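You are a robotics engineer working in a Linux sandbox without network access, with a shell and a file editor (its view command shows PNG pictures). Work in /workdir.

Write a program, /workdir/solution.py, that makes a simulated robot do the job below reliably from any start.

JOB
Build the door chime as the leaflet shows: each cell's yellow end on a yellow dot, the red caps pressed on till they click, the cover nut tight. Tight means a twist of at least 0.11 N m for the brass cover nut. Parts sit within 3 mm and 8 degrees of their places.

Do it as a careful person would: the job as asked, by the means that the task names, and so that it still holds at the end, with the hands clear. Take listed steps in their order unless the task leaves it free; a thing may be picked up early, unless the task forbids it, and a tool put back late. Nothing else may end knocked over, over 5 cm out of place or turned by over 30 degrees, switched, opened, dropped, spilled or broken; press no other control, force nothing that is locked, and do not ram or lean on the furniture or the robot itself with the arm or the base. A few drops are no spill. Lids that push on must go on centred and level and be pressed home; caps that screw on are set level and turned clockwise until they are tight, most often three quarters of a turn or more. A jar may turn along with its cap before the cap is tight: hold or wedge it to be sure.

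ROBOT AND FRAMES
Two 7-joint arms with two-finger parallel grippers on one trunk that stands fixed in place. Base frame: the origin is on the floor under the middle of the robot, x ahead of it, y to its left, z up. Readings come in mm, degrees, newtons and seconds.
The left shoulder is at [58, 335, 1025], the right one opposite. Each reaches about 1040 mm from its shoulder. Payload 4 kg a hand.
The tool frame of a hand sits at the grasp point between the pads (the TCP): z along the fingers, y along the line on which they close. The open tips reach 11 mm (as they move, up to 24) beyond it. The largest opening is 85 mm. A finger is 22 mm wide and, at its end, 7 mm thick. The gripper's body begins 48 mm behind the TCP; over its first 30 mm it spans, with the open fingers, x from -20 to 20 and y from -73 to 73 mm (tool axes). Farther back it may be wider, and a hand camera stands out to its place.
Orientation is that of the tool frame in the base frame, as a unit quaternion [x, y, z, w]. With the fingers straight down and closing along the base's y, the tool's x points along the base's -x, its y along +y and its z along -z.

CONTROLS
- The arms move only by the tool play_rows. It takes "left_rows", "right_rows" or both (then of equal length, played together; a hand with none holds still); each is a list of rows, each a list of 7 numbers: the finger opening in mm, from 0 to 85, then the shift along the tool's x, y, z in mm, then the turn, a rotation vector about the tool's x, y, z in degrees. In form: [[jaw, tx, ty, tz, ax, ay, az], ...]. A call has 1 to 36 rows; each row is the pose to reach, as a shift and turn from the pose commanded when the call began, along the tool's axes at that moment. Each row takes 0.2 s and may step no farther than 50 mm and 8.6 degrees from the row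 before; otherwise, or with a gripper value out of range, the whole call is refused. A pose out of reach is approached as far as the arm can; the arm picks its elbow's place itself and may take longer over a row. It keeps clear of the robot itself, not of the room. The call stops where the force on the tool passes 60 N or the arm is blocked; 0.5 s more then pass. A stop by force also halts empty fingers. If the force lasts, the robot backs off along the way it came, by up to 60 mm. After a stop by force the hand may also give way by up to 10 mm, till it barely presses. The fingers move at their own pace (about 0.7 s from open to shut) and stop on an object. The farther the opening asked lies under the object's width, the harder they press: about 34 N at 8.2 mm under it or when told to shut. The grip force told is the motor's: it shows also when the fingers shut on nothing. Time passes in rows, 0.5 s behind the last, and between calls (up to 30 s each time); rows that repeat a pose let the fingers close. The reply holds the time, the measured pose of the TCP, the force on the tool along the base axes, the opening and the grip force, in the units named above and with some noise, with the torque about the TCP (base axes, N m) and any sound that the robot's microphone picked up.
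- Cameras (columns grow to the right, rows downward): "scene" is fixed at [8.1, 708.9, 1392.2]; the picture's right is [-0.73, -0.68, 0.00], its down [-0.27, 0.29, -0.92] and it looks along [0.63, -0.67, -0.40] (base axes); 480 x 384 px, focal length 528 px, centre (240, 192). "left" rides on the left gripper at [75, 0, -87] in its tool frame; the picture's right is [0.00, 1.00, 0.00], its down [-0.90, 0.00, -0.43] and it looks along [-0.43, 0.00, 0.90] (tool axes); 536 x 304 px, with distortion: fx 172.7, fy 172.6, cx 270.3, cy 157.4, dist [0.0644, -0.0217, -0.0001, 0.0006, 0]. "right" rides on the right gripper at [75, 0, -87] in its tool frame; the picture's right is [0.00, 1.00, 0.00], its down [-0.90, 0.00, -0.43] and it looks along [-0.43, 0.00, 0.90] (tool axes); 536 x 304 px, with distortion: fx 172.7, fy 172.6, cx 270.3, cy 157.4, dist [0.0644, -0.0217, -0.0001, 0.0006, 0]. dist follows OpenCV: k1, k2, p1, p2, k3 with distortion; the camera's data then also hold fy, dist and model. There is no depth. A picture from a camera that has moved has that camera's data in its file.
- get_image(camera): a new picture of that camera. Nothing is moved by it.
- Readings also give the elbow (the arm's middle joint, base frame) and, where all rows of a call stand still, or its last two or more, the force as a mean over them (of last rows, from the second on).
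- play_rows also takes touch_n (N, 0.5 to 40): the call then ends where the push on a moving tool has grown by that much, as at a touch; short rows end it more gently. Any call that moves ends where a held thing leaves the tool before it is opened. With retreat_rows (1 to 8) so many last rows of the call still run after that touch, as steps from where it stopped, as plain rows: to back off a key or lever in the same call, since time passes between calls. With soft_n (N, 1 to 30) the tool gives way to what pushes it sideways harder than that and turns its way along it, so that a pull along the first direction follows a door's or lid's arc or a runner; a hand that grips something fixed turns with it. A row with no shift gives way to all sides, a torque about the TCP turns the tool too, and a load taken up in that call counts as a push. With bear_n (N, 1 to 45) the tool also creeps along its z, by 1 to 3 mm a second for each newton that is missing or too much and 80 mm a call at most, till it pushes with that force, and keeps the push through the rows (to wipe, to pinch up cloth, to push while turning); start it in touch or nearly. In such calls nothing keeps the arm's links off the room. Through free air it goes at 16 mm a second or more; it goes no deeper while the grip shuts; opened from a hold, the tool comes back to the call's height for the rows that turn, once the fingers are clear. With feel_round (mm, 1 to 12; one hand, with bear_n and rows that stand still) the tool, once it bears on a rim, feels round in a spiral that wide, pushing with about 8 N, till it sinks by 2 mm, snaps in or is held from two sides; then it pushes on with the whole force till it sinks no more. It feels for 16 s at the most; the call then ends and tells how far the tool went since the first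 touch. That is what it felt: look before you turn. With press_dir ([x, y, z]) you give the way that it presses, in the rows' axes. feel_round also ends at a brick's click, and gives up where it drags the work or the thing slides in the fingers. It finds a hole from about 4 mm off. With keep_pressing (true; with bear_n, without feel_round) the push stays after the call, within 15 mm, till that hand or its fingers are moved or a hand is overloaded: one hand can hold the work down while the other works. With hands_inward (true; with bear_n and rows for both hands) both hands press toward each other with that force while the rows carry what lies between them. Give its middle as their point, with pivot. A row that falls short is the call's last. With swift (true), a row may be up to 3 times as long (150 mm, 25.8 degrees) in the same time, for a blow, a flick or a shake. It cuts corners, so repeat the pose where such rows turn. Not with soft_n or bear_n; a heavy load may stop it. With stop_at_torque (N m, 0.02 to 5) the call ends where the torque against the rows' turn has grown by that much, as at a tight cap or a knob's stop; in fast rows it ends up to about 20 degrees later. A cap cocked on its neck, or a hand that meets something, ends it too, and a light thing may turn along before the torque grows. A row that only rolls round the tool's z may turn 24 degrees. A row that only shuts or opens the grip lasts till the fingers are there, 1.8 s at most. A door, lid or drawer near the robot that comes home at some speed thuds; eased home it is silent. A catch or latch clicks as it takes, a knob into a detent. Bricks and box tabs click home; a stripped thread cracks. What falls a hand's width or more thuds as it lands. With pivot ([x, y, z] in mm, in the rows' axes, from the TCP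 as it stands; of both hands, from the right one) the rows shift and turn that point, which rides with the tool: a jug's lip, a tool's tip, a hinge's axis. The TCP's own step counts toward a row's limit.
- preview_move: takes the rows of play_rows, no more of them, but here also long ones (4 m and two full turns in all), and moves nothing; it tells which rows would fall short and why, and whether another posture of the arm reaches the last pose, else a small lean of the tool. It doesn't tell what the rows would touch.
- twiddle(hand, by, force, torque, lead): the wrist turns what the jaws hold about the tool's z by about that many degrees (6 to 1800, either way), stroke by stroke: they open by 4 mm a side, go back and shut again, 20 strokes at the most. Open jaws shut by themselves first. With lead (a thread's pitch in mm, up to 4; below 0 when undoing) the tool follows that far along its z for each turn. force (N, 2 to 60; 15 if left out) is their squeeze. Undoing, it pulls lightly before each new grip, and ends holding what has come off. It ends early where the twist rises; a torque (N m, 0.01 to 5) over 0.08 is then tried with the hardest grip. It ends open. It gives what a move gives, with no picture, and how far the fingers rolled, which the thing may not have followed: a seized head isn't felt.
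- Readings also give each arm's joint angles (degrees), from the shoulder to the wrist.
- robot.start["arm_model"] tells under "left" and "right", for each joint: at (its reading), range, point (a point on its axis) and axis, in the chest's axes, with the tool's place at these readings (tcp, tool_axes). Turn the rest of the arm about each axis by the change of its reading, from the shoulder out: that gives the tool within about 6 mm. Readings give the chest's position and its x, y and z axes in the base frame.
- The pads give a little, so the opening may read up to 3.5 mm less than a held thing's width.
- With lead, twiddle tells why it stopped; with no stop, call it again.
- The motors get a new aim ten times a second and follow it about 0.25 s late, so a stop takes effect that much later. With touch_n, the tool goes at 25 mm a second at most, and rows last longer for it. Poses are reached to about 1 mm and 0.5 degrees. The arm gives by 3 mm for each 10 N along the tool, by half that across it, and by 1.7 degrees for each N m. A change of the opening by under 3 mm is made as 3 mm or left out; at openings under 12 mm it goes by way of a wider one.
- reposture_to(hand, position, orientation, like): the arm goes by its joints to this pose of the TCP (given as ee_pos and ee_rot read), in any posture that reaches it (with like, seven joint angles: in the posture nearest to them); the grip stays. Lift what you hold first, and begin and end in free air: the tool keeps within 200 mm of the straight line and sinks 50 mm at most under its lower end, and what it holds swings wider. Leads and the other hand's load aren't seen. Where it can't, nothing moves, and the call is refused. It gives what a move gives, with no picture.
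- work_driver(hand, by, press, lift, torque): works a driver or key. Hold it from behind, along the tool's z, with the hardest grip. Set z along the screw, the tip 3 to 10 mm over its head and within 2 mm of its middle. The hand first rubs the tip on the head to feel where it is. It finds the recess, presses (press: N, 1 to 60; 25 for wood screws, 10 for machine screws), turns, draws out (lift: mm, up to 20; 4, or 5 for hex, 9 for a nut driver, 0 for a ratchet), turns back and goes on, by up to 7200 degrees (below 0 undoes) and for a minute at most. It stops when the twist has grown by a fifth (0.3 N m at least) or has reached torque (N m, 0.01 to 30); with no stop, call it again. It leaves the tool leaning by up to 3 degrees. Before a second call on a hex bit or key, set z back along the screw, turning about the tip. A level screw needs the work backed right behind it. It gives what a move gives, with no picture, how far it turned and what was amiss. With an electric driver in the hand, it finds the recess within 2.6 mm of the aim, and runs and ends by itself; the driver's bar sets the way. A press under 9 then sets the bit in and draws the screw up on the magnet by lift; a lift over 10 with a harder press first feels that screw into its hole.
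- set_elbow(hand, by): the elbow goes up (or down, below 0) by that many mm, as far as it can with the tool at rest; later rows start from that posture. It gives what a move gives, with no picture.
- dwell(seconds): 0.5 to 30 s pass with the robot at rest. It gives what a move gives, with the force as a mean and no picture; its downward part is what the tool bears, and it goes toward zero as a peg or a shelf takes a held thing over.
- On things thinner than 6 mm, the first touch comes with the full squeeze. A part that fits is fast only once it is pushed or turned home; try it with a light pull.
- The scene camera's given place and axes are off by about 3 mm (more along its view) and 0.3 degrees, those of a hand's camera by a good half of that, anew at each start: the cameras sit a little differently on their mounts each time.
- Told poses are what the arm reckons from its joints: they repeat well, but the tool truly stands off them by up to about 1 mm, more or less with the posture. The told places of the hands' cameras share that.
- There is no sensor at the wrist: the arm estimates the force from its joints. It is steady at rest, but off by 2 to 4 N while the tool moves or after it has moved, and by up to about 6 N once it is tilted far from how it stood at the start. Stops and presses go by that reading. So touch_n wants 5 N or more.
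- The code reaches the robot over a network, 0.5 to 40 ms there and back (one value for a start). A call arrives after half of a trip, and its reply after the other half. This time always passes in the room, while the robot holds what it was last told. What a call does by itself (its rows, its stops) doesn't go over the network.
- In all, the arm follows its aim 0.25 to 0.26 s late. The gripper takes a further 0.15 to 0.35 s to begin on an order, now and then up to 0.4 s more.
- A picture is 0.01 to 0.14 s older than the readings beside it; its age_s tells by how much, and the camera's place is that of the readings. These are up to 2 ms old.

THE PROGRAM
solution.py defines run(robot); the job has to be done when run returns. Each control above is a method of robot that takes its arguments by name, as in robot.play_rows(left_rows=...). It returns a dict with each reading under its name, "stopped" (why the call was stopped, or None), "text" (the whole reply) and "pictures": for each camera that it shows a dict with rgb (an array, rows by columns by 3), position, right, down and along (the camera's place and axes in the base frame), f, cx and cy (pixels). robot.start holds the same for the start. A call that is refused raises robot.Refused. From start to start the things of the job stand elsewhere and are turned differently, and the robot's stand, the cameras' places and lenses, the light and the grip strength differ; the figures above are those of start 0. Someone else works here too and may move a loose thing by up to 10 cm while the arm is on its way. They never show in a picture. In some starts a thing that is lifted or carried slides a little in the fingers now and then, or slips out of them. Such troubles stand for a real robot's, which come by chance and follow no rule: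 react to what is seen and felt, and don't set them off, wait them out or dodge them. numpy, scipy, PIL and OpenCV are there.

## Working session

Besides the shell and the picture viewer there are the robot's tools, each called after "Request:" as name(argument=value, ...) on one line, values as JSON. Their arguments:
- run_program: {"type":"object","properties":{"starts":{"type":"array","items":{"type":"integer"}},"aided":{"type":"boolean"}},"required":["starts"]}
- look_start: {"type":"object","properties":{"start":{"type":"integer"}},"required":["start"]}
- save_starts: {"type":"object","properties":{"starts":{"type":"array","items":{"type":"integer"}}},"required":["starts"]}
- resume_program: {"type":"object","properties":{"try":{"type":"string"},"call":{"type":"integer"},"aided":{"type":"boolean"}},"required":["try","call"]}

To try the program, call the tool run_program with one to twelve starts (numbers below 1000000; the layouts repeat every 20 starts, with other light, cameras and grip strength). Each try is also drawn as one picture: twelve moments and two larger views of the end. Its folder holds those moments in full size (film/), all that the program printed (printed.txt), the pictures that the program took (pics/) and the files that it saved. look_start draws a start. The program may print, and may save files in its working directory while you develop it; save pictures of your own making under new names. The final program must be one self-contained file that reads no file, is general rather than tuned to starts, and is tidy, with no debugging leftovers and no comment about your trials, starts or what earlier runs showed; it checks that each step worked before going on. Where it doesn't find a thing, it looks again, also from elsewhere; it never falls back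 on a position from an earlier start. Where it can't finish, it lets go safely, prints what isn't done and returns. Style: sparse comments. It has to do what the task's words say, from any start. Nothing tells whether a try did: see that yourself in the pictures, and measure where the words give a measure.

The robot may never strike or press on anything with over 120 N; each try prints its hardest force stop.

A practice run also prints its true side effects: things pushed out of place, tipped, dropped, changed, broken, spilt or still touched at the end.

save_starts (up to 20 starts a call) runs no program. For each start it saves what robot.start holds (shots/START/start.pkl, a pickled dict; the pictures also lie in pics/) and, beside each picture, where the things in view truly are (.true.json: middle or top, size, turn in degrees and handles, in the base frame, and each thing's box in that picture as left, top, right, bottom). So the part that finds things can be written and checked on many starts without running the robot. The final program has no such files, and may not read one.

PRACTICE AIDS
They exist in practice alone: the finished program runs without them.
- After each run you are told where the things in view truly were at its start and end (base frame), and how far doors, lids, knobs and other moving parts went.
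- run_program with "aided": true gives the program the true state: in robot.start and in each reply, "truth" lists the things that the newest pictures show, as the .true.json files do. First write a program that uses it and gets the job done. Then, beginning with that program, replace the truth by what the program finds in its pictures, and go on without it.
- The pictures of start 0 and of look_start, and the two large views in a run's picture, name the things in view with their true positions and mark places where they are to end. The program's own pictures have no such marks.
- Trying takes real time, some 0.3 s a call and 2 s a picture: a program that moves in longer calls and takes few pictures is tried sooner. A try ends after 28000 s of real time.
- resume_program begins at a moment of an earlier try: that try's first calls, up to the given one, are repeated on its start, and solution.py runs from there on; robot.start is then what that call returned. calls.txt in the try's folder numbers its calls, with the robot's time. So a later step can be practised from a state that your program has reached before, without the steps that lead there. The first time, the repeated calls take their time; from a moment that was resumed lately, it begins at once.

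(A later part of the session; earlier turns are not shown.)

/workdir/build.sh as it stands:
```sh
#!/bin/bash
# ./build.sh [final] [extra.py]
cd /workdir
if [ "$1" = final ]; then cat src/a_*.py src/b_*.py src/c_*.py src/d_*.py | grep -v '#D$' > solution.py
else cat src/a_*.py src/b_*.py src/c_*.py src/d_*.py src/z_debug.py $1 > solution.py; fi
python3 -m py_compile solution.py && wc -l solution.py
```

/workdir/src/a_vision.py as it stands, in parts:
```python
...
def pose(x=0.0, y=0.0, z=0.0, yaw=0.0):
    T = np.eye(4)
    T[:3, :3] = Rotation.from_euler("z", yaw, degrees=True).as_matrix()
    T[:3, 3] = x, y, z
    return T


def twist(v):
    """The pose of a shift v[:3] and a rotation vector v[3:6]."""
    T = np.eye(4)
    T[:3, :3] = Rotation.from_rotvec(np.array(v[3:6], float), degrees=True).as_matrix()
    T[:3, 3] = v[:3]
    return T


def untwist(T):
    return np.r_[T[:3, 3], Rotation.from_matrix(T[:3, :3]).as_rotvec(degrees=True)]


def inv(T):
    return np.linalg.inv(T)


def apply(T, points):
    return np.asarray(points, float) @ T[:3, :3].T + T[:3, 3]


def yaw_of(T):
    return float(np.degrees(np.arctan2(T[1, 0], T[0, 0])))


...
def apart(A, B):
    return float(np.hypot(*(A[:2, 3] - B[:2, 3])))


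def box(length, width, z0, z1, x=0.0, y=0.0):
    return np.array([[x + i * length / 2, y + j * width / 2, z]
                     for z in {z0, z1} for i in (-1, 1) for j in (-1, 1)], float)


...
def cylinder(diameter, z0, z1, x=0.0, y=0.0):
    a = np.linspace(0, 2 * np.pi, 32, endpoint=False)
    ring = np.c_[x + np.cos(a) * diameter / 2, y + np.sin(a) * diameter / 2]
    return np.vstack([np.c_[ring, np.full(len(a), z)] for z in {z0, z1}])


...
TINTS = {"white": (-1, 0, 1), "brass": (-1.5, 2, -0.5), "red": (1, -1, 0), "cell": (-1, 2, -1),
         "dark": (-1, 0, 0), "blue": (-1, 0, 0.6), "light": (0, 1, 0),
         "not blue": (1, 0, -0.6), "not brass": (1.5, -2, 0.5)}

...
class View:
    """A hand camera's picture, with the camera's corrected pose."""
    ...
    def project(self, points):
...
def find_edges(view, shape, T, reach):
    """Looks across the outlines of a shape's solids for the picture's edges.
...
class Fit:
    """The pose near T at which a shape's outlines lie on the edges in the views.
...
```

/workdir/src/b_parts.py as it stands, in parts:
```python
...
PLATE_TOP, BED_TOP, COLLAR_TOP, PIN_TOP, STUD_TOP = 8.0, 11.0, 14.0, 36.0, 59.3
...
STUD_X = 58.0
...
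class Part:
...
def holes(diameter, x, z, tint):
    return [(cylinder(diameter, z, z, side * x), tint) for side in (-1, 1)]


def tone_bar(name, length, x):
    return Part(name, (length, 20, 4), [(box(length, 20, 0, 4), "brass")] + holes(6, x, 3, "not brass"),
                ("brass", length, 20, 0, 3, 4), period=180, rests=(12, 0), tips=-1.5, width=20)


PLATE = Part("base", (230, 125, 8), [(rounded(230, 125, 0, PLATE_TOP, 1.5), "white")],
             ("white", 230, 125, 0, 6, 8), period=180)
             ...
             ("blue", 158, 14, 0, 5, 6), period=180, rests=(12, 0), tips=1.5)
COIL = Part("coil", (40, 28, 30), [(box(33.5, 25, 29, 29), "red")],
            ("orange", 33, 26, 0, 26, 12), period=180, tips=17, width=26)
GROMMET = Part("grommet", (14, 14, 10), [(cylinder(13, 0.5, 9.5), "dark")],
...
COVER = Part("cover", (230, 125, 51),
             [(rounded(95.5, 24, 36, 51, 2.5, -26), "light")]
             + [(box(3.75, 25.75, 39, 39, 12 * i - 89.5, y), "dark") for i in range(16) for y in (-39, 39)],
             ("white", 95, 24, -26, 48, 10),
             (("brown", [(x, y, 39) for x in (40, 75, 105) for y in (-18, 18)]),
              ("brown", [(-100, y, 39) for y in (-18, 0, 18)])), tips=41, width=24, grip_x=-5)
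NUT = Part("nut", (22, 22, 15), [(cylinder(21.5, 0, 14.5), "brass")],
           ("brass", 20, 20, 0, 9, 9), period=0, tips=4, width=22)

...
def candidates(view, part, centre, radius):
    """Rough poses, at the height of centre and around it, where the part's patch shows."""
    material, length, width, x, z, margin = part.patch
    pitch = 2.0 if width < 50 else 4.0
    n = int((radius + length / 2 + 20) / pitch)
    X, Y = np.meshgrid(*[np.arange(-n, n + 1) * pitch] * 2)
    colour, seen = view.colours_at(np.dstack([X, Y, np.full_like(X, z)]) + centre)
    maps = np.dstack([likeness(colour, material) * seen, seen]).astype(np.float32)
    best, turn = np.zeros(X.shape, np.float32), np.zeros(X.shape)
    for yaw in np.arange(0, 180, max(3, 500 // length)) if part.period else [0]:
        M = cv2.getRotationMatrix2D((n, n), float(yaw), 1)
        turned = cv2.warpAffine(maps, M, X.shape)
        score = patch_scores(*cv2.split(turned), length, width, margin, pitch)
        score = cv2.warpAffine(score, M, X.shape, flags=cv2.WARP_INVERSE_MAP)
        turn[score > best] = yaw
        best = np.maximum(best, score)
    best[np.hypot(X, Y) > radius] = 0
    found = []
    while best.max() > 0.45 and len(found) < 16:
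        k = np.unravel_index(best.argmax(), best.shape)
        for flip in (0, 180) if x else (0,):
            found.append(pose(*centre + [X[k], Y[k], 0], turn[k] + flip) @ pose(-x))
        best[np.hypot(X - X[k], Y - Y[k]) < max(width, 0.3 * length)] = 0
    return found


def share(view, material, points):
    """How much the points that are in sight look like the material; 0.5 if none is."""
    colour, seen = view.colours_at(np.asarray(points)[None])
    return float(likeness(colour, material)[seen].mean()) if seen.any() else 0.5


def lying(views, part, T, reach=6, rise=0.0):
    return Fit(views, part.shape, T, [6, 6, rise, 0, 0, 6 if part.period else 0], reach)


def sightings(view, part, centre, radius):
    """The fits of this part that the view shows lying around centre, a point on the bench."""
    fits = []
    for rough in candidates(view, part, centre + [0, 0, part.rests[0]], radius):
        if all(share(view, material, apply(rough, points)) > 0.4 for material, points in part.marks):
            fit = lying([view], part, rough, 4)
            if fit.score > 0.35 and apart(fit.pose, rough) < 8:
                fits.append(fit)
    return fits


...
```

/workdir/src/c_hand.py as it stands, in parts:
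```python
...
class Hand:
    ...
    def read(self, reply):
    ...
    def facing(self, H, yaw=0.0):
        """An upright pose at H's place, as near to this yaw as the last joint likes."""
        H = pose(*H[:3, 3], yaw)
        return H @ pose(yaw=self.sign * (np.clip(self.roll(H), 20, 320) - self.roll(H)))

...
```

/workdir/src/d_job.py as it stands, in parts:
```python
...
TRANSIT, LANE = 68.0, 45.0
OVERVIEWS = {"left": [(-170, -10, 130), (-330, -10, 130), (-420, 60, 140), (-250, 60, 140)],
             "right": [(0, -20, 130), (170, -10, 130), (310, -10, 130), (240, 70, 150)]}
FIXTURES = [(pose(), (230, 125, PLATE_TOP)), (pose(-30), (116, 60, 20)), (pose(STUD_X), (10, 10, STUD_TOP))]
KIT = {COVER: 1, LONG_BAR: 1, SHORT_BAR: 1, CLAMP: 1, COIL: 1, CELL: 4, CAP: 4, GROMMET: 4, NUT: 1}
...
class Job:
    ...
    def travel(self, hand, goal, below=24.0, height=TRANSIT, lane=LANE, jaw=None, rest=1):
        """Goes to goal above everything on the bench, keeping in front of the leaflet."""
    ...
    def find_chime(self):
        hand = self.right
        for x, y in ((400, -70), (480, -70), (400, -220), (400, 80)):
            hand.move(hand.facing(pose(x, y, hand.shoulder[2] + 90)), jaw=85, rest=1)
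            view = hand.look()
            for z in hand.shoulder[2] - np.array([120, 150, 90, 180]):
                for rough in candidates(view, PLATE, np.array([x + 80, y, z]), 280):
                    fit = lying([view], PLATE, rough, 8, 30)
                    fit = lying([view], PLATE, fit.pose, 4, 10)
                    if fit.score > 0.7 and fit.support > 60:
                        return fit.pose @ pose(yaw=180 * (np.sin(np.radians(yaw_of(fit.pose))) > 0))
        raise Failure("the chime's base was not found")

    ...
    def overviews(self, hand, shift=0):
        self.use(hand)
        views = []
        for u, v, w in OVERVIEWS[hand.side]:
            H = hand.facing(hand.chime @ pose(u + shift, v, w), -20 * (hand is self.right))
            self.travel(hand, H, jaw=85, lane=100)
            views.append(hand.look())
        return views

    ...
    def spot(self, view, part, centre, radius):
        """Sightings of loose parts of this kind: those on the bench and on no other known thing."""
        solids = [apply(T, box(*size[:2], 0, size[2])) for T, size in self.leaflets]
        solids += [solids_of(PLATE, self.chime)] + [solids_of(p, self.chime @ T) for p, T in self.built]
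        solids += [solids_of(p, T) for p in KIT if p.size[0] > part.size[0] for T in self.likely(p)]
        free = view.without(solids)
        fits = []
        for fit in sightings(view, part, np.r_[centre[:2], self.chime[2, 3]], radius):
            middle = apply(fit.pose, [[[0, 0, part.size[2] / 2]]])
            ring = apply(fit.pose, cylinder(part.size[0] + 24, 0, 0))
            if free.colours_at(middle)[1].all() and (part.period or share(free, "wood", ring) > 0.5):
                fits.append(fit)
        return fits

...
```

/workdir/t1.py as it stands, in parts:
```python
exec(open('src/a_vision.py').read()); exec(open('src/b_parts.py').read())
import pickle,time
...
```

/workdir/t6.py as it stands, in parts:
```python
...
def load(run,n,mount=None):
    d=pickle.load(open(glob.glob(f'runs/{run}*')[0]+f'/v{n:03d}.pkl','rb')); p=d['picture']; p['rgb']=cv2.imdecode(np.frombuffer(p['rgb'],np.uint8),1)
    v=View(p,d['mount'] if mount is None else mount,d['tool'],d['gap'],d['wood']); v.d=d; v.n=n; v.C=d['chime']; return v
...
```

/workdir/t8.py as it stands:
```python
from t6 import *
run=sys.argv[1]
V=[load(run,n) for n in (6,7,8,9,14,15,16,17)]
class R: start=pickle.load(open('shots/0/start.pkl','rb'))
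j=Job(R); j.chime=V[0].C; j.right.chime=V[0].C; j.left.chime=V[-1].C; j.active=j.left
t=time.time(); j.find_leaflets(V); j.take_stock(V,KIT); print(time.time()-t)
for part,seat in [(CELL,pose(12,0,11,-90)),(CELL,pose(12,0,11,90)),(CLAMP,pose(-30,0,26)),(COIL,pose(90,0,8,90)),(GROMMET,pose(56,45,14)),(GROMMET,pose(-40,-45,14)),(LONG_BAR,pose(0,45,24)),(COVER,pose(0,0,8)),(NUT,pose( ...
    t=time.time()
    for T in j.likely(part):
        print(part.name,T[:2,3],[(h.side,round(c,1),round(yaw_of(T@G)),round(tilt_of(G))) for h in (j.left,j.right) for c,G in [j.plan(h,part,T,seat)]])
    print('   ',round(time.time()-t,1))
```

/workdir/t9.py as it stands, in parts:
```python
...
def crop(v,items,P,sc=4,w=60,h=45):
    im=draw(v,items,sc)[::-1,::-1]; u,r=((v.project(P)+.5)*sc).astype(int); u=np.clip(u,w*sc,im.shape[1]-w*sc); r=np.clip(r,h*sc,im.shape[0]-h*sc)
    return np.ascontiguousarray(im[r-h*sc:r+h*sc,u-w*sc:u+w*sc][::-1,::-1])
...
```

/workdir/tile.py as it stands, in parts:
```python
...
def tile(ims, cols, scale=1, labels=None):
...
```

View /workdir/mine/o.png

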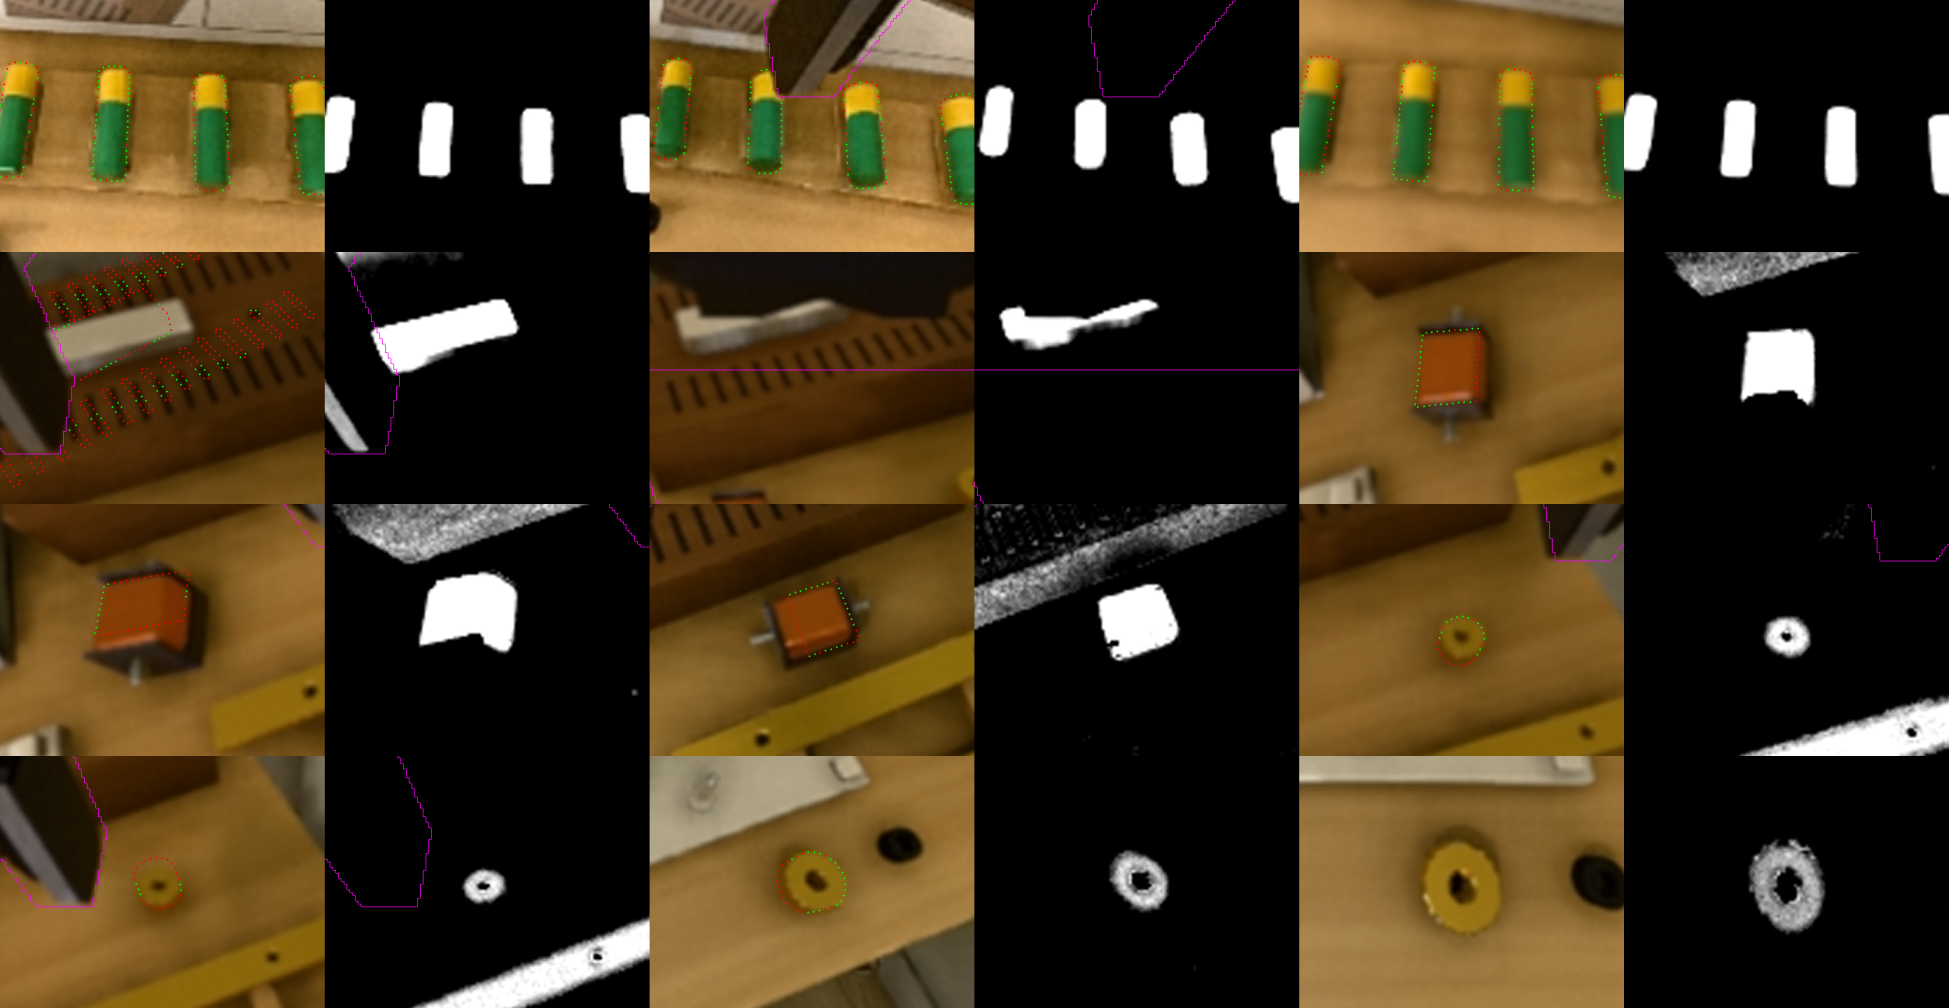

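```bash
cd /workdir; cat > t10.py <<'E'
from t9 import *
x=np.load('mine/e5b.npy')
def old(k):
    c=pickle.load(open(f'runs/004_start5/r{k}.pkl','rb')); T=np.eye(4); T[:3,:3]=c['R']; T[:3,3]=c['tcp']; return View(c,x[:6],T,85)
TINTS['shade']=(0,-1,0)
def dims(name,views,make,p0,T,spread):
    p=np.array(p0,float); n=len(p)
    T=Fit(views,make(*p),T,spread).pose
    def cost(p):
        f=Fit(views,make(*p),T,spread,2); r=[]
        for v in views:
            P,N,S,W=find_edges(v,make(*p),f.pose,1.5); d=((v.project(apply(f.pose,P))-S)*N).sum(1); r.append(np.c_[np.log1p((d/.4)**2)*W,W])
        r=np.vstack(r); return r[:,0].sum()/r[:,1].sum(),f
    c,f=cost(p)
    for st in (1,.5,.25):
        for rep in range(2):
            for i in range(n):
                for s in (st,-st):
                    while True:
                        q=p.copy(); q[i]+=s; c2,f2=cost(q)
                        if c2<c-1e-3: p,c,f=q,c2,f2
                        else: break
    print(name,p,round(c,2),'pose',f.pose[:3,3],round(yaw_of(f.pose),2),'score',round(f.score,2),'swell',round(f.swell,2))
    for v in views:
        g=Fit([v],make(*p),f.pose,spread,3); print('    ',untwist(inv(f.pose)@g.pose),round(g.score,2))
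    return make(*p),f.pose
if __name__=='__main__':
    S=[3,3,0,0,0,3];S0=[3,3,0,0,0,0]; ims=[]
    V=[old(k) for k in (28,31,33,30)]
    r=dims('nut',V,lambda d,h,b:[(cylinder(d,h,h),'brass'),(cylinder(b,h,h),'not brass')],[22,14,6.4],pose(504,-432,905),S0); ims+=[crop(v,[r],r[1][:3,3]+[0,0,10],8,30,25) for v in V]
    V=[old(k) for k in (29,30,34,38,39,32,26,31)]
    r=dims('coil',V,lambda l,w,h,a,b,c:[(box(l,w,0,h),'shade'),(box(a,b,c,c),'red')],[40,28,30,33.5,25,29],pose(515,-272,905,-77),S); ims+=[crop(v,[r],r[1][:3,3]+[0,0,15],5,48,40) for v in V]
    V=[old(k) for k in (26,28,29,30,38,39,40)]
    r=dims('long',V,lambda l,w,h,b,z,z0:[(box(l,w,z0,4),'brass')]+[(cylinder(b,z,z,s*h),'not brass') for s in(-1,1)],[190,20,56,6,3,1],pose(452,-333,917,-85),[3,3,2,0,0,3]);ims+=[crop(v,[r],apply(r[1],[-60,0,0]),5,48,40) for v in V[3:]]
    cv2.imwrite('mine/o.png',tile(ims,4))
E
python3 t10.py
```

```text
nut [22.5 14.   5.4] 0.84 pose [ 505.59 -431.81  905.  ] 0.0 score 0.68 swell -0.11
     [-0.54 -0.29 -0.   -0.    0.   -0.  ] 0.71
     [ 0.03  0.14 -0.   -0.    0.    0.  ] 0.58
     [ 0.62  0.07  0.    0.   -0.   -0.  ] 0.81
     [-0.08 -0.28 -0.   -0.   -0.    0.  ] 0.72
coil [38.75 27.   30.   33.25 26.25 29.25] 0.79 pose [ 514.76 -272.48  905.  ] -76.66 score 0.48 swell -0.02
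     [-0.01  0.11  0.    0.   -0.    0.12] 0.56
     [-0.33 -1.05 -0.    0.    0.    0.99] 0.52
     [ 0.21 -0.7  -0.    0.   -0.    0.25] 0.67
     [-0.71  0.25  0.   -0.   -0.    0.53] 0.65
     [-0.    0.48  0.    0.    0.    0.35] 0.54
     [ 0.49  0.58 -0.   -0.   -0.   -0.26] 0.47
     [ 0.2  -0.31 -0.    0.   -0.    0.  ] 0.76
     [ 0.07 -0.07 -0.   -0.   -0.    0.42] 0.53
long [191.5  19.   56.    7.    3.    1.5] 0.71 pose [ 451.57 -334.71  917.48] -84.89 score 0.63 swell -0.03
     [-0.69  1.58 -2.36 -0.    0.   -0.03] 0.74
     [-2.18  1.04 -2.87 -0.   -0.    0.07] 0.68
     [ 0.05 -0.03  0.22 -0.    0.    0.  ] 0.68
     [-0.19 -0.05 -0.15 -0.   -0.   -0.04] 0.61
     [ 0.72 -1.85 -4.47 -0.    0.   -0.05] 0.64
     [ 0.8  -0.21 -0.3   0.   -0.    0.01] 0.7
     [ 0.07 -0.07  0.15  0.    0.    0.05] 0.64
```

View /workdir/mine/o.png

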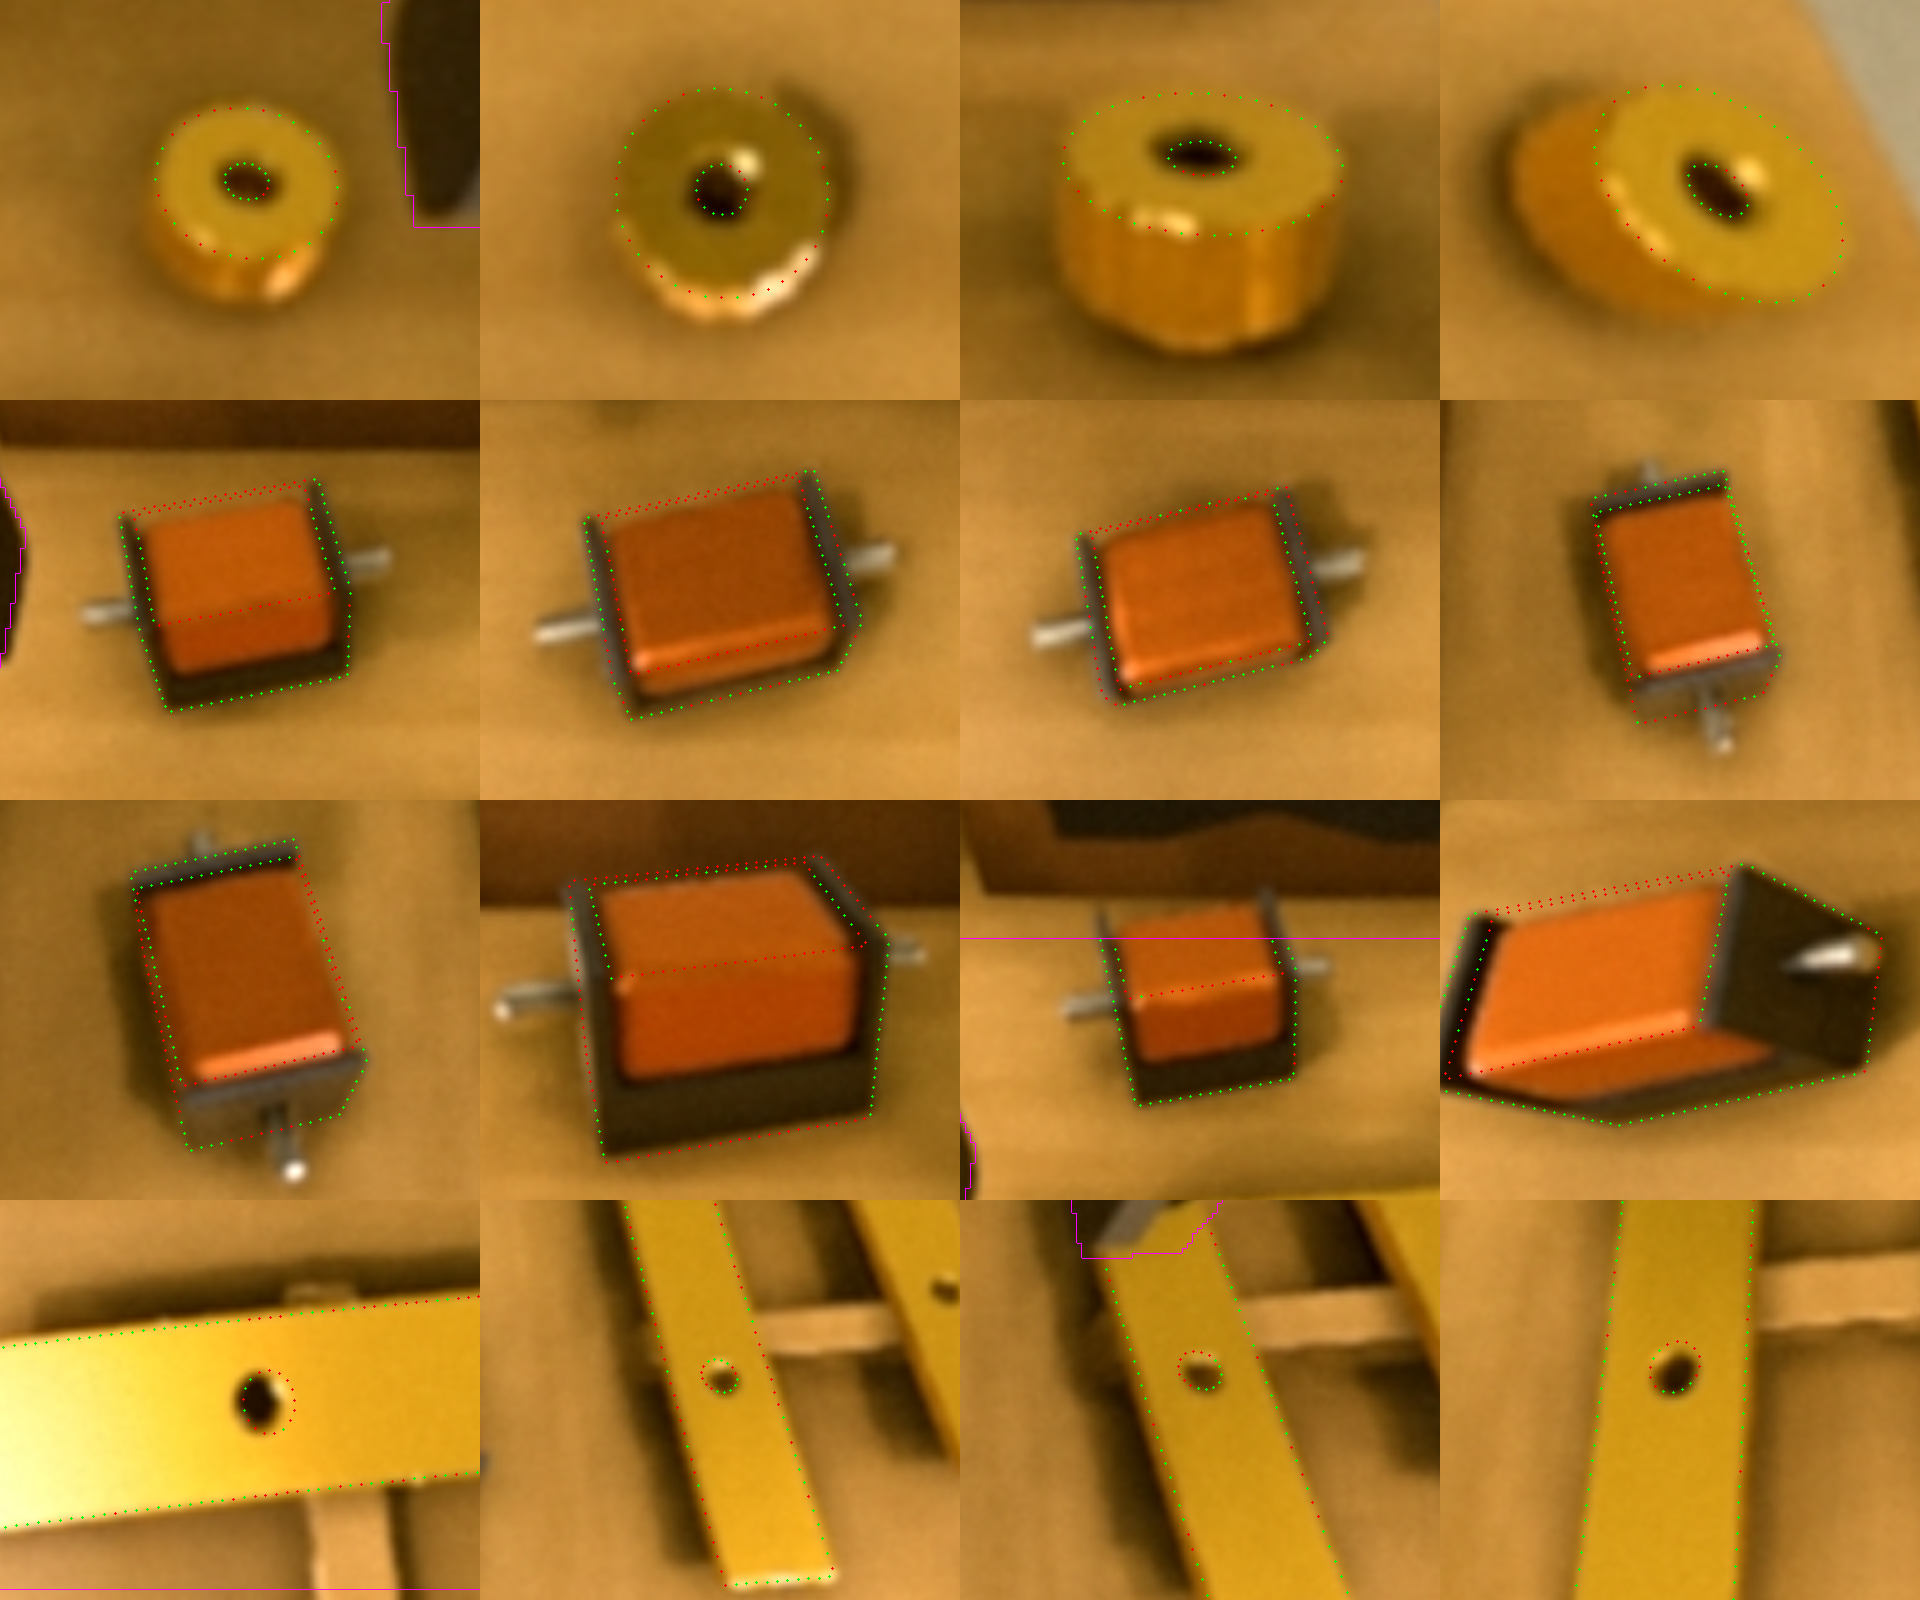

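```bash
cd /workdir; python3 - <<'E'
s=open('src/a_vision.py').read()
s=s.replace('''"light": (0, 1, 0),
         "not blue": (1, 0, -0.6), "not brass"''','''"light": (0, 1, 0), "shade": (0, -1, 0),
         "not brass"''')
open('src/a_vision.py','w').write(s)
s=open('src/b_parts.py').read()
s=s.replace('''[(box(length, 20, 0, 4), "brass")] + holes(6, x, 3, "not brass"),
                ("brass", length, 20, 0, 3, 4)''','''[(box(length, 20, 4, 4), "brass")] + holes(6.5, x, 4, "not brass"),
                ("brass", length, 20, 0, 4, 4)''')
s=s.replace('''[(box(33.5, 25, 29, 29), "red")]''','''[(box(39.5, 27.5, 0, 30), "shade"), (box(33.5, 25, 12, 28.5), "red")]''')
s=s.replace('''("orange", 33, 26, 0, 26, 12)''','''("orange", 28, 28, 0, 22, 12)''')
s=s.replace('''NUT = Part("nut", (22, 22, 15), [(cylinder(21.5, 0, 14.5), "brass")],
           ("brass", 20, 20, 0, 9, 9)''','''NUT = Part("nut", (22, 22, 14), [(cylinder(22.3, 14, 14), "brass"), (cylinder(6, 14, 14), "not brass")],
           ("brass", 22, 22, 0, 14, 6)''')
s=s.replace('''    found = []
    while best.max() > 0.45 and len(found) < 16:
        k = np.unravel_index(best.argmax(), best.shape)
        for flip in (0, 180) if x else (0,):
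            found.append(pose(*centre + [X[k], Y[k], 0], turn[k] + flip) @ pose(-x))
''','''    found = []
    while best.max() > 0.45 and len(found) < 8:
        k = np.unravel_index(best.argmax(), best.shape)
        flips = range(0, part.period or 1, 180 if length > width else 20)
        found.append([pose(*centre + [X[k], Y[k], 0], turn[k] + flip) @ pose(-x) for flip in flips])
''')
s=s.replace("for yaw in np.arange(0, 180, max(3, 500 // length)) if part.period else [0]:","for yaw in np.arange(0, 180, max(3, 500 // length)) if length > width else [0]:")
s=s.replace('''"""Rough poses, at the height of centre and around it, where the part's patch shows."""''','''"""For each place around centre where the part's patch shows, the rough poses it may have."""''')
s=s.replace('''    return Fit(views, part.shape, T, [6, 6, rise, 0, 0, 6 if part.period else 0], reach)
''','''    spread = [6, 6, rise, 0, 0, 6 if part.period else 0]
    if part is COVER:
        T, reach = Fit(views, part.shape[:1], T, spread, 2 * reach).pose, 2
    return Fit(views, part.shape, T, spread, reach)
''')
s=s.replace('''    for rough in candidates(view, part, centre + [0, 0, part.rests[0]], radius):
        if all(share(view, material, apply(rough, points)) > 0.4 for material, points in part.marks):
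            fit = lying([view], part, rough, 4)
            if fit.score > 0.35 and apart(fit.pose, rough) < 8:
                fits.append(fit)
    return fits
''','''    for poses in candidates(view, part, centre + [0, 0, part.rests[0]], radius):
        tried = [lying([view], part, T, 4) for T in poses
                 if all(share(view, material, apply(T, points)) > 0.4 for material, points in part.marks)]
        fits += sorted((fit for fit in tried if fit.score > 0.35), key=lambda fit: fit.score)[-1:]
    return fits
''')
open('src/b_parts.py','w').write(s)
s=open('src/d_job.py').read()
s=s.replace("for rough in candidates(view, PLATE","for rough, in candidates(view, PLATE")
s=s.replace('''OVERVIEWS = {"left": [(-170, -10, 130), (-330, -10, 130), (-420, 60, 140), (-250, 60, 140)],
             "right": [(0, -20, 130), (170, -10, 130), (310, -10, 130), (240, 70, 150)]}''','''# Places in the chime's frame, and the hand's pitch, from which the bench is looked over.
OVERVIEWS = {"left": [(-170, -10, 130, 0), (-340, -10, 130, 0), (-420, 130, 170, 25), (-260, 90, 160, 20)],
             "right": [(0, -20, 130, 0), (170, -10, 130, 0), (290, -10, 130, 0), (280, 130, 180, 25),
                       (190, 130, 180, 25)]}''')
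s=s.replace('''        for u, v, w in OVERVIEWS[hand.side]:
            H = hand.facing(hand.chime @ pose(u + shift, v, w), -20 * (hand is self.right))
            self.travel(hand, H, jaw=85, lane=100)
''','''        for u, v, w, pitch in OVERVIEWS[hand.side]:
            H = hand.facing(hand.chime @ pose(u + shift, v, w)) @ twist([0, 0, 0, 0, -pitch, 0])
            self.travel(hand, H, jaw=85, lane=130 if hand.aim[2, 3] > H[2, 3] - 55 else LANE, rest=2)
''')
s=s.replace("(pose(-30), (116, 60, 20)), (pose(STUD_X), (10, 10, STUD_TOP))]","(pose(STUD_X), (10, 10, STUD_TOP)),\n            (pose(-30, 27.5), (100, 3, 20)), (pose(-30, -27.5), (100, 3, 20))]")
s=s.replace('''        solids = [apply(T, box(*size[:2], 0, size[2])) for T, size in self.leaflets]
''','''        solids = [apply(T, box(length, 0, 100, height, 0, -width / 2)) for T, (length, width, height) in self.leaflets]
''')
open('src/d_job.py','w').write(s)
E
python3 t8.py 007_start14 2>&1 | head -12 > mine/a.txt  & python3 t8.py 007_start6 2>&1 | head -11 > mine/b.txt; wait; cat mine/a.txt mine/b.txt; ./build.sh
```

```text
leaflet -634 -514 104
leaflet -326 98 104
stock cover [([783.0, -324.0], [0.9])]
stock long bar [([594.0, -353.0], [0.7, 0.7, 0.8])]
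stock short bar [([543.0, -350.0], [0.7, 0.7])]
stock clamp [([495.0, -349.0], [0.9, 1.0])]
stock coil [([659.0, -245.0], [0.8, 0.6, 0.6, 0.5])]
stock cell [([625.0, 173.0], [0.9, 0.8, 0.8, 0.8]), ([627.0, 127.0], [0.5, 0.6, 0.7, 0.8, 0.8]), ([625.0, 217.0], [0.9, 0.5, 0.8, 0.8]), ([626.0, 82.0], [0.5, 0.8, 0.9, 0.9])]
stock cap [([543.0, 109.0], [0.9, 1.0, 1.0, 1.0]), ([478.0, 59.0], [0.9, 1.0, 1.0]), ([505.0, 234.0], [1.0, 1.0, 0.9]), ([485.0, 173.0], [1.0, 0.8])]
stock grommet [([568.0, 224.0], [1.0, 1.0, 1.0, 1.0]), ([486.0, 90.0], [1.0, 1.0, 1.0]), ([540.0, 152.0], [1.0, 1.0, 1.0]), ([487.0, -13.0], [1.0, 1.0])]
stock nut [([654.0, -377.0], [0.9, 0.9, 0.9])]
14.397279262542725
leaflet -326 98 106
stock cover [([620.0, -216.0], [0.9])]
stock long bar [([476.0, -244.0], [0.7, 0.8, 0.8])]
stock short bar [([425.0, -243.0], [0.8, 0.8, 0.7])]
stock clamp [([378.0, -246.0], [1.0, 1.0, 0.9])]
stock coil [([520.0, -226.0], [0.4, 0.7])]
stock cell [([452.0, 316.0], [0.8, 0.8, 0.8, 0.6]), ([458.0, 271.0], [0.7, 0.6, 0.7, 0.7]), ([463.0, 227.0], [0.7, 0.7, 0.6, 0.7]), ([468.0, 182.0], [0.7, 0.7, 0.7])]
stock cap [([399.0, 246.0], [1.0, 1.0, 1.0, 1.0]), ([358.0, 406.0], [1.0, 0.8, 0.9, 0.9]), ([342.0, 183.0], [1.0, 1.0, 1.0]), ([429.0, 376.0], [0.8, 0.9, 1.0, 0.7])]
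stock grommet [([344.0, 341.0], [1.0, 1.0, 1.0]), ([604.0, 378.0], [1.0, 1.0, 0.6]), ([325.0, 128.0], [1.0, 1.0]), ([333.0, -96.0], [1.0, 1.0]), ([248.0, -362.0], [0.6])]
stock nut []
14.072721004486084
953 solution.py
```

Request:
run_program(starts=[5,3])

```text
start 5: the program crashed; ended at 593 s after 403 calls; force stops 0; side effects: none; picture: runs/008_start5/film.png
truly, at the start (base frame, mm): rubber grommet middle [371.0, 249.0, 910.0], turned -113.0 degrees; green chime cell middle [476.0, 217.0, 917.0], turned -90.0 degrees; rubber grommet middle [328.0, -148.0, 910.0], turned 48.0 degrees; green chime cell middle [476.0, 172.0, 917.0], turned -90.0 degrees; rubber grommet middle [397.0, 79.0, 910.0], turned -170.0 degrees; green chime cell middle [476.0, 127.0, 917.0], turned -90.0 degrees; rubber grommet middle [343.0, 62.0, 910.0], turned 178.0 degrees; green chime cell middle [476.0, 82.0, 917.0], turned -90.0 degrees; long tone bar middle [452.0, -333.0, 919.0], turned -85.0 degrees; short tone bar middle [401.0, -338.0, 919.0], turned -85.0 degrees; blue cell clamp middle [353.0, -342.0, 921.0], turned -85.0 degrees; striker coil middle [515.0, -272.0, 920.0], turned -167.0 degrees; brown chime cover middle [633.0, -325.0, 930.0], turned -90.0 degrees; red push cap middle [379.0, 185.0, 911.0], turned 94.0 degrees; red push cap middle [337.0, 278.0, 911.0], turned 169.0 degrees; red push cap middle [327.0, -224.0, 911.0], turned 5.0 degrees
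truly, at the end (base frame, mm): rubber grommet middle [466.0, -22.0, 919.0], turned -179.0 degrees; green chime cell middle [419.0, -43.0, 923.0], turned -91.0 degrees; rubber grommet middle [472.0, -137.0, 918.0], turned 55.0 degrees; green chime cell middle [419.0, -15.0, 923.0], turned 89.0 degrees; rubber grommet middle [370.0, -43.0, 918.0], turned -175.0 degrees; green chime cell middle [418.0, -71.0, 924.0], turned 89.0 degrees; rubber grommet middle [378.0, -126.0, 918.0], turned 172.0 degrees; green chime cell middle [420.0, 13.0, 924.0], turned -92.0 degrees; long tone bar middle [493.0, -89.0, 907.0], turned 87.0 degrees; short tone bar middle [386.0, -83.0, 929.0], turned -90.0 degrees; blue cell clamp middle [419.0, -30.0, 935.0], turned -91.0 degrees; striker coil middle [423.0, -155.0, 933.0], turned 84.0 degrees; brown chime cover middle [633.0, -325.0, 930.0], turned -90.0 degrees; red push cap middle [379.0, 185.0, 911.0], turned 94.0 degrees; red push cap middle [337.0, 278.0, 911.0], turned 169.0 degrees; red push cap middle [327.0, -224.0, 911.0], turned 5.0 degrees
truly, parts that move: guide book drawer slides from 0 (shut) to 275 (open) mm: 0 at the start, 0 to 0 on the way, 0 at the end
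Traceback (most recent call last):
  File "solution.py", line 934, in run
    Job(robot).build()
    ~~~~~~~~~~~~~~~~^^
  File "solution.py", line 914, in build
    self.install(CAP, pose(x, y, 28), 8)
    ~~~~~~~~~~~~^^^^^^^^^^^^^^^^^^^^^^^^
  File "solution.py", line 871, in install
    hand, G = self.fetch(part, seat)
              ~~~~~~~~~~^^^^^^^^^^^^
  File "solution.py", line 797, in fetch
    raise Failure(f"no {part.name} could be found and picked up")
<run_path>.Failure: no cap could be found and picked up

start 3: the program ran to its end; ended at 644 s after 411 calls; force stops 0; side effects: none; picture: runs/008_start3/film.png
truly, at the start (base frame, mm): rubber grommet middle [369.0, 26.0, 910.0], turned -118.0 degrees; green chime cell middle [526.0, 217.0, 917.0], turned -90.0 degrees; rubber grommet middle [442.0, 216.0, 910.0], turned -164.0 degrees; green chime cell middle [526.0, 172.0, 917.0], turned -90.0 degrees; rubber grommet middle [484.0, 272.0, 910.0], turned -141.0 degrees; green chime cell middle [526.0, 127.0, 917.0], turned -90.0 degrees; rubber grommet middle [384.0, 75.0, 910.0], turned -35.0 degrees; green chime cell middle [526.0, 82.0, 917.0], turned -90.0 degrees; long tone bar middle [489.0, -328.0, 919.0], turned -97.0 degrees; short tone bar middle [438.0, -322.0, 919.0], turned -97.0 degrees; blue cell clamp middle [390.0, -317.0, 921.0], turned -97.0 degrees; striker coil middle [559.0, -274.0, 920.0], turned 98.0 degrees; brown chime cover middle [674.0, -335.0, 930.0], turned -89.0 degrees; red push cap middle [415.0, 154.0, 911.0], turned 124.0 degrees; red push cap middle [382.0, 144.0, 911.0], turned 11.0 degrees; red push cap middle [427.0, 69.0, 911.0], turned -139.0 degrees
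truly, at the end (base frame, mm): rubber grommet middle [427.0, -50.0, 924.0], turned -116.0 degrees; green chime cell middle [472.0, -102.0, 923.0], turned 89.0 degrees; rubber grommet middle [516.0, -145.0, 924.0], turned -161.0 degrees; green chime cell middle [471.0, -74.0, 923.0], turned -90.0 degrees; rubber grommet middle [427.0, -129.0, 924.0], turned -160.0 degrees; green chime cell middle [471.0, -46.0, 923.0], turned 90.0 degrees; green chime cell middle [471.0, -17.0, 923.0], turned -90.0 degrees; long tone bar middle [517.0, -89.0, 931.0], turned -90.0 degrees; short tone bar middle [427.0, -89.0, 931.0], turned 91.0 degrees; blue cell clamp middle [472.0, -60.0, 935.0], turned -90.0 degrees; striker coil middle [472.0, -180.0, 928.0], turned -90.0 degrees; brown chime cover middle [472.0, -89.0, 938.0], turned -90.0 degrees; red push cap middle [525.0, -36.0, 939.0], turned 104.0 degrees; red push cap middle [427.0, -49.0, 939.0], turned 12.0 degrees; red push cap middle [427.0, -129.0, 939.0], turned -151.0 degrees; red push cap middle [517.0, -146.0, 939.0], turned 50.0 degrees
```

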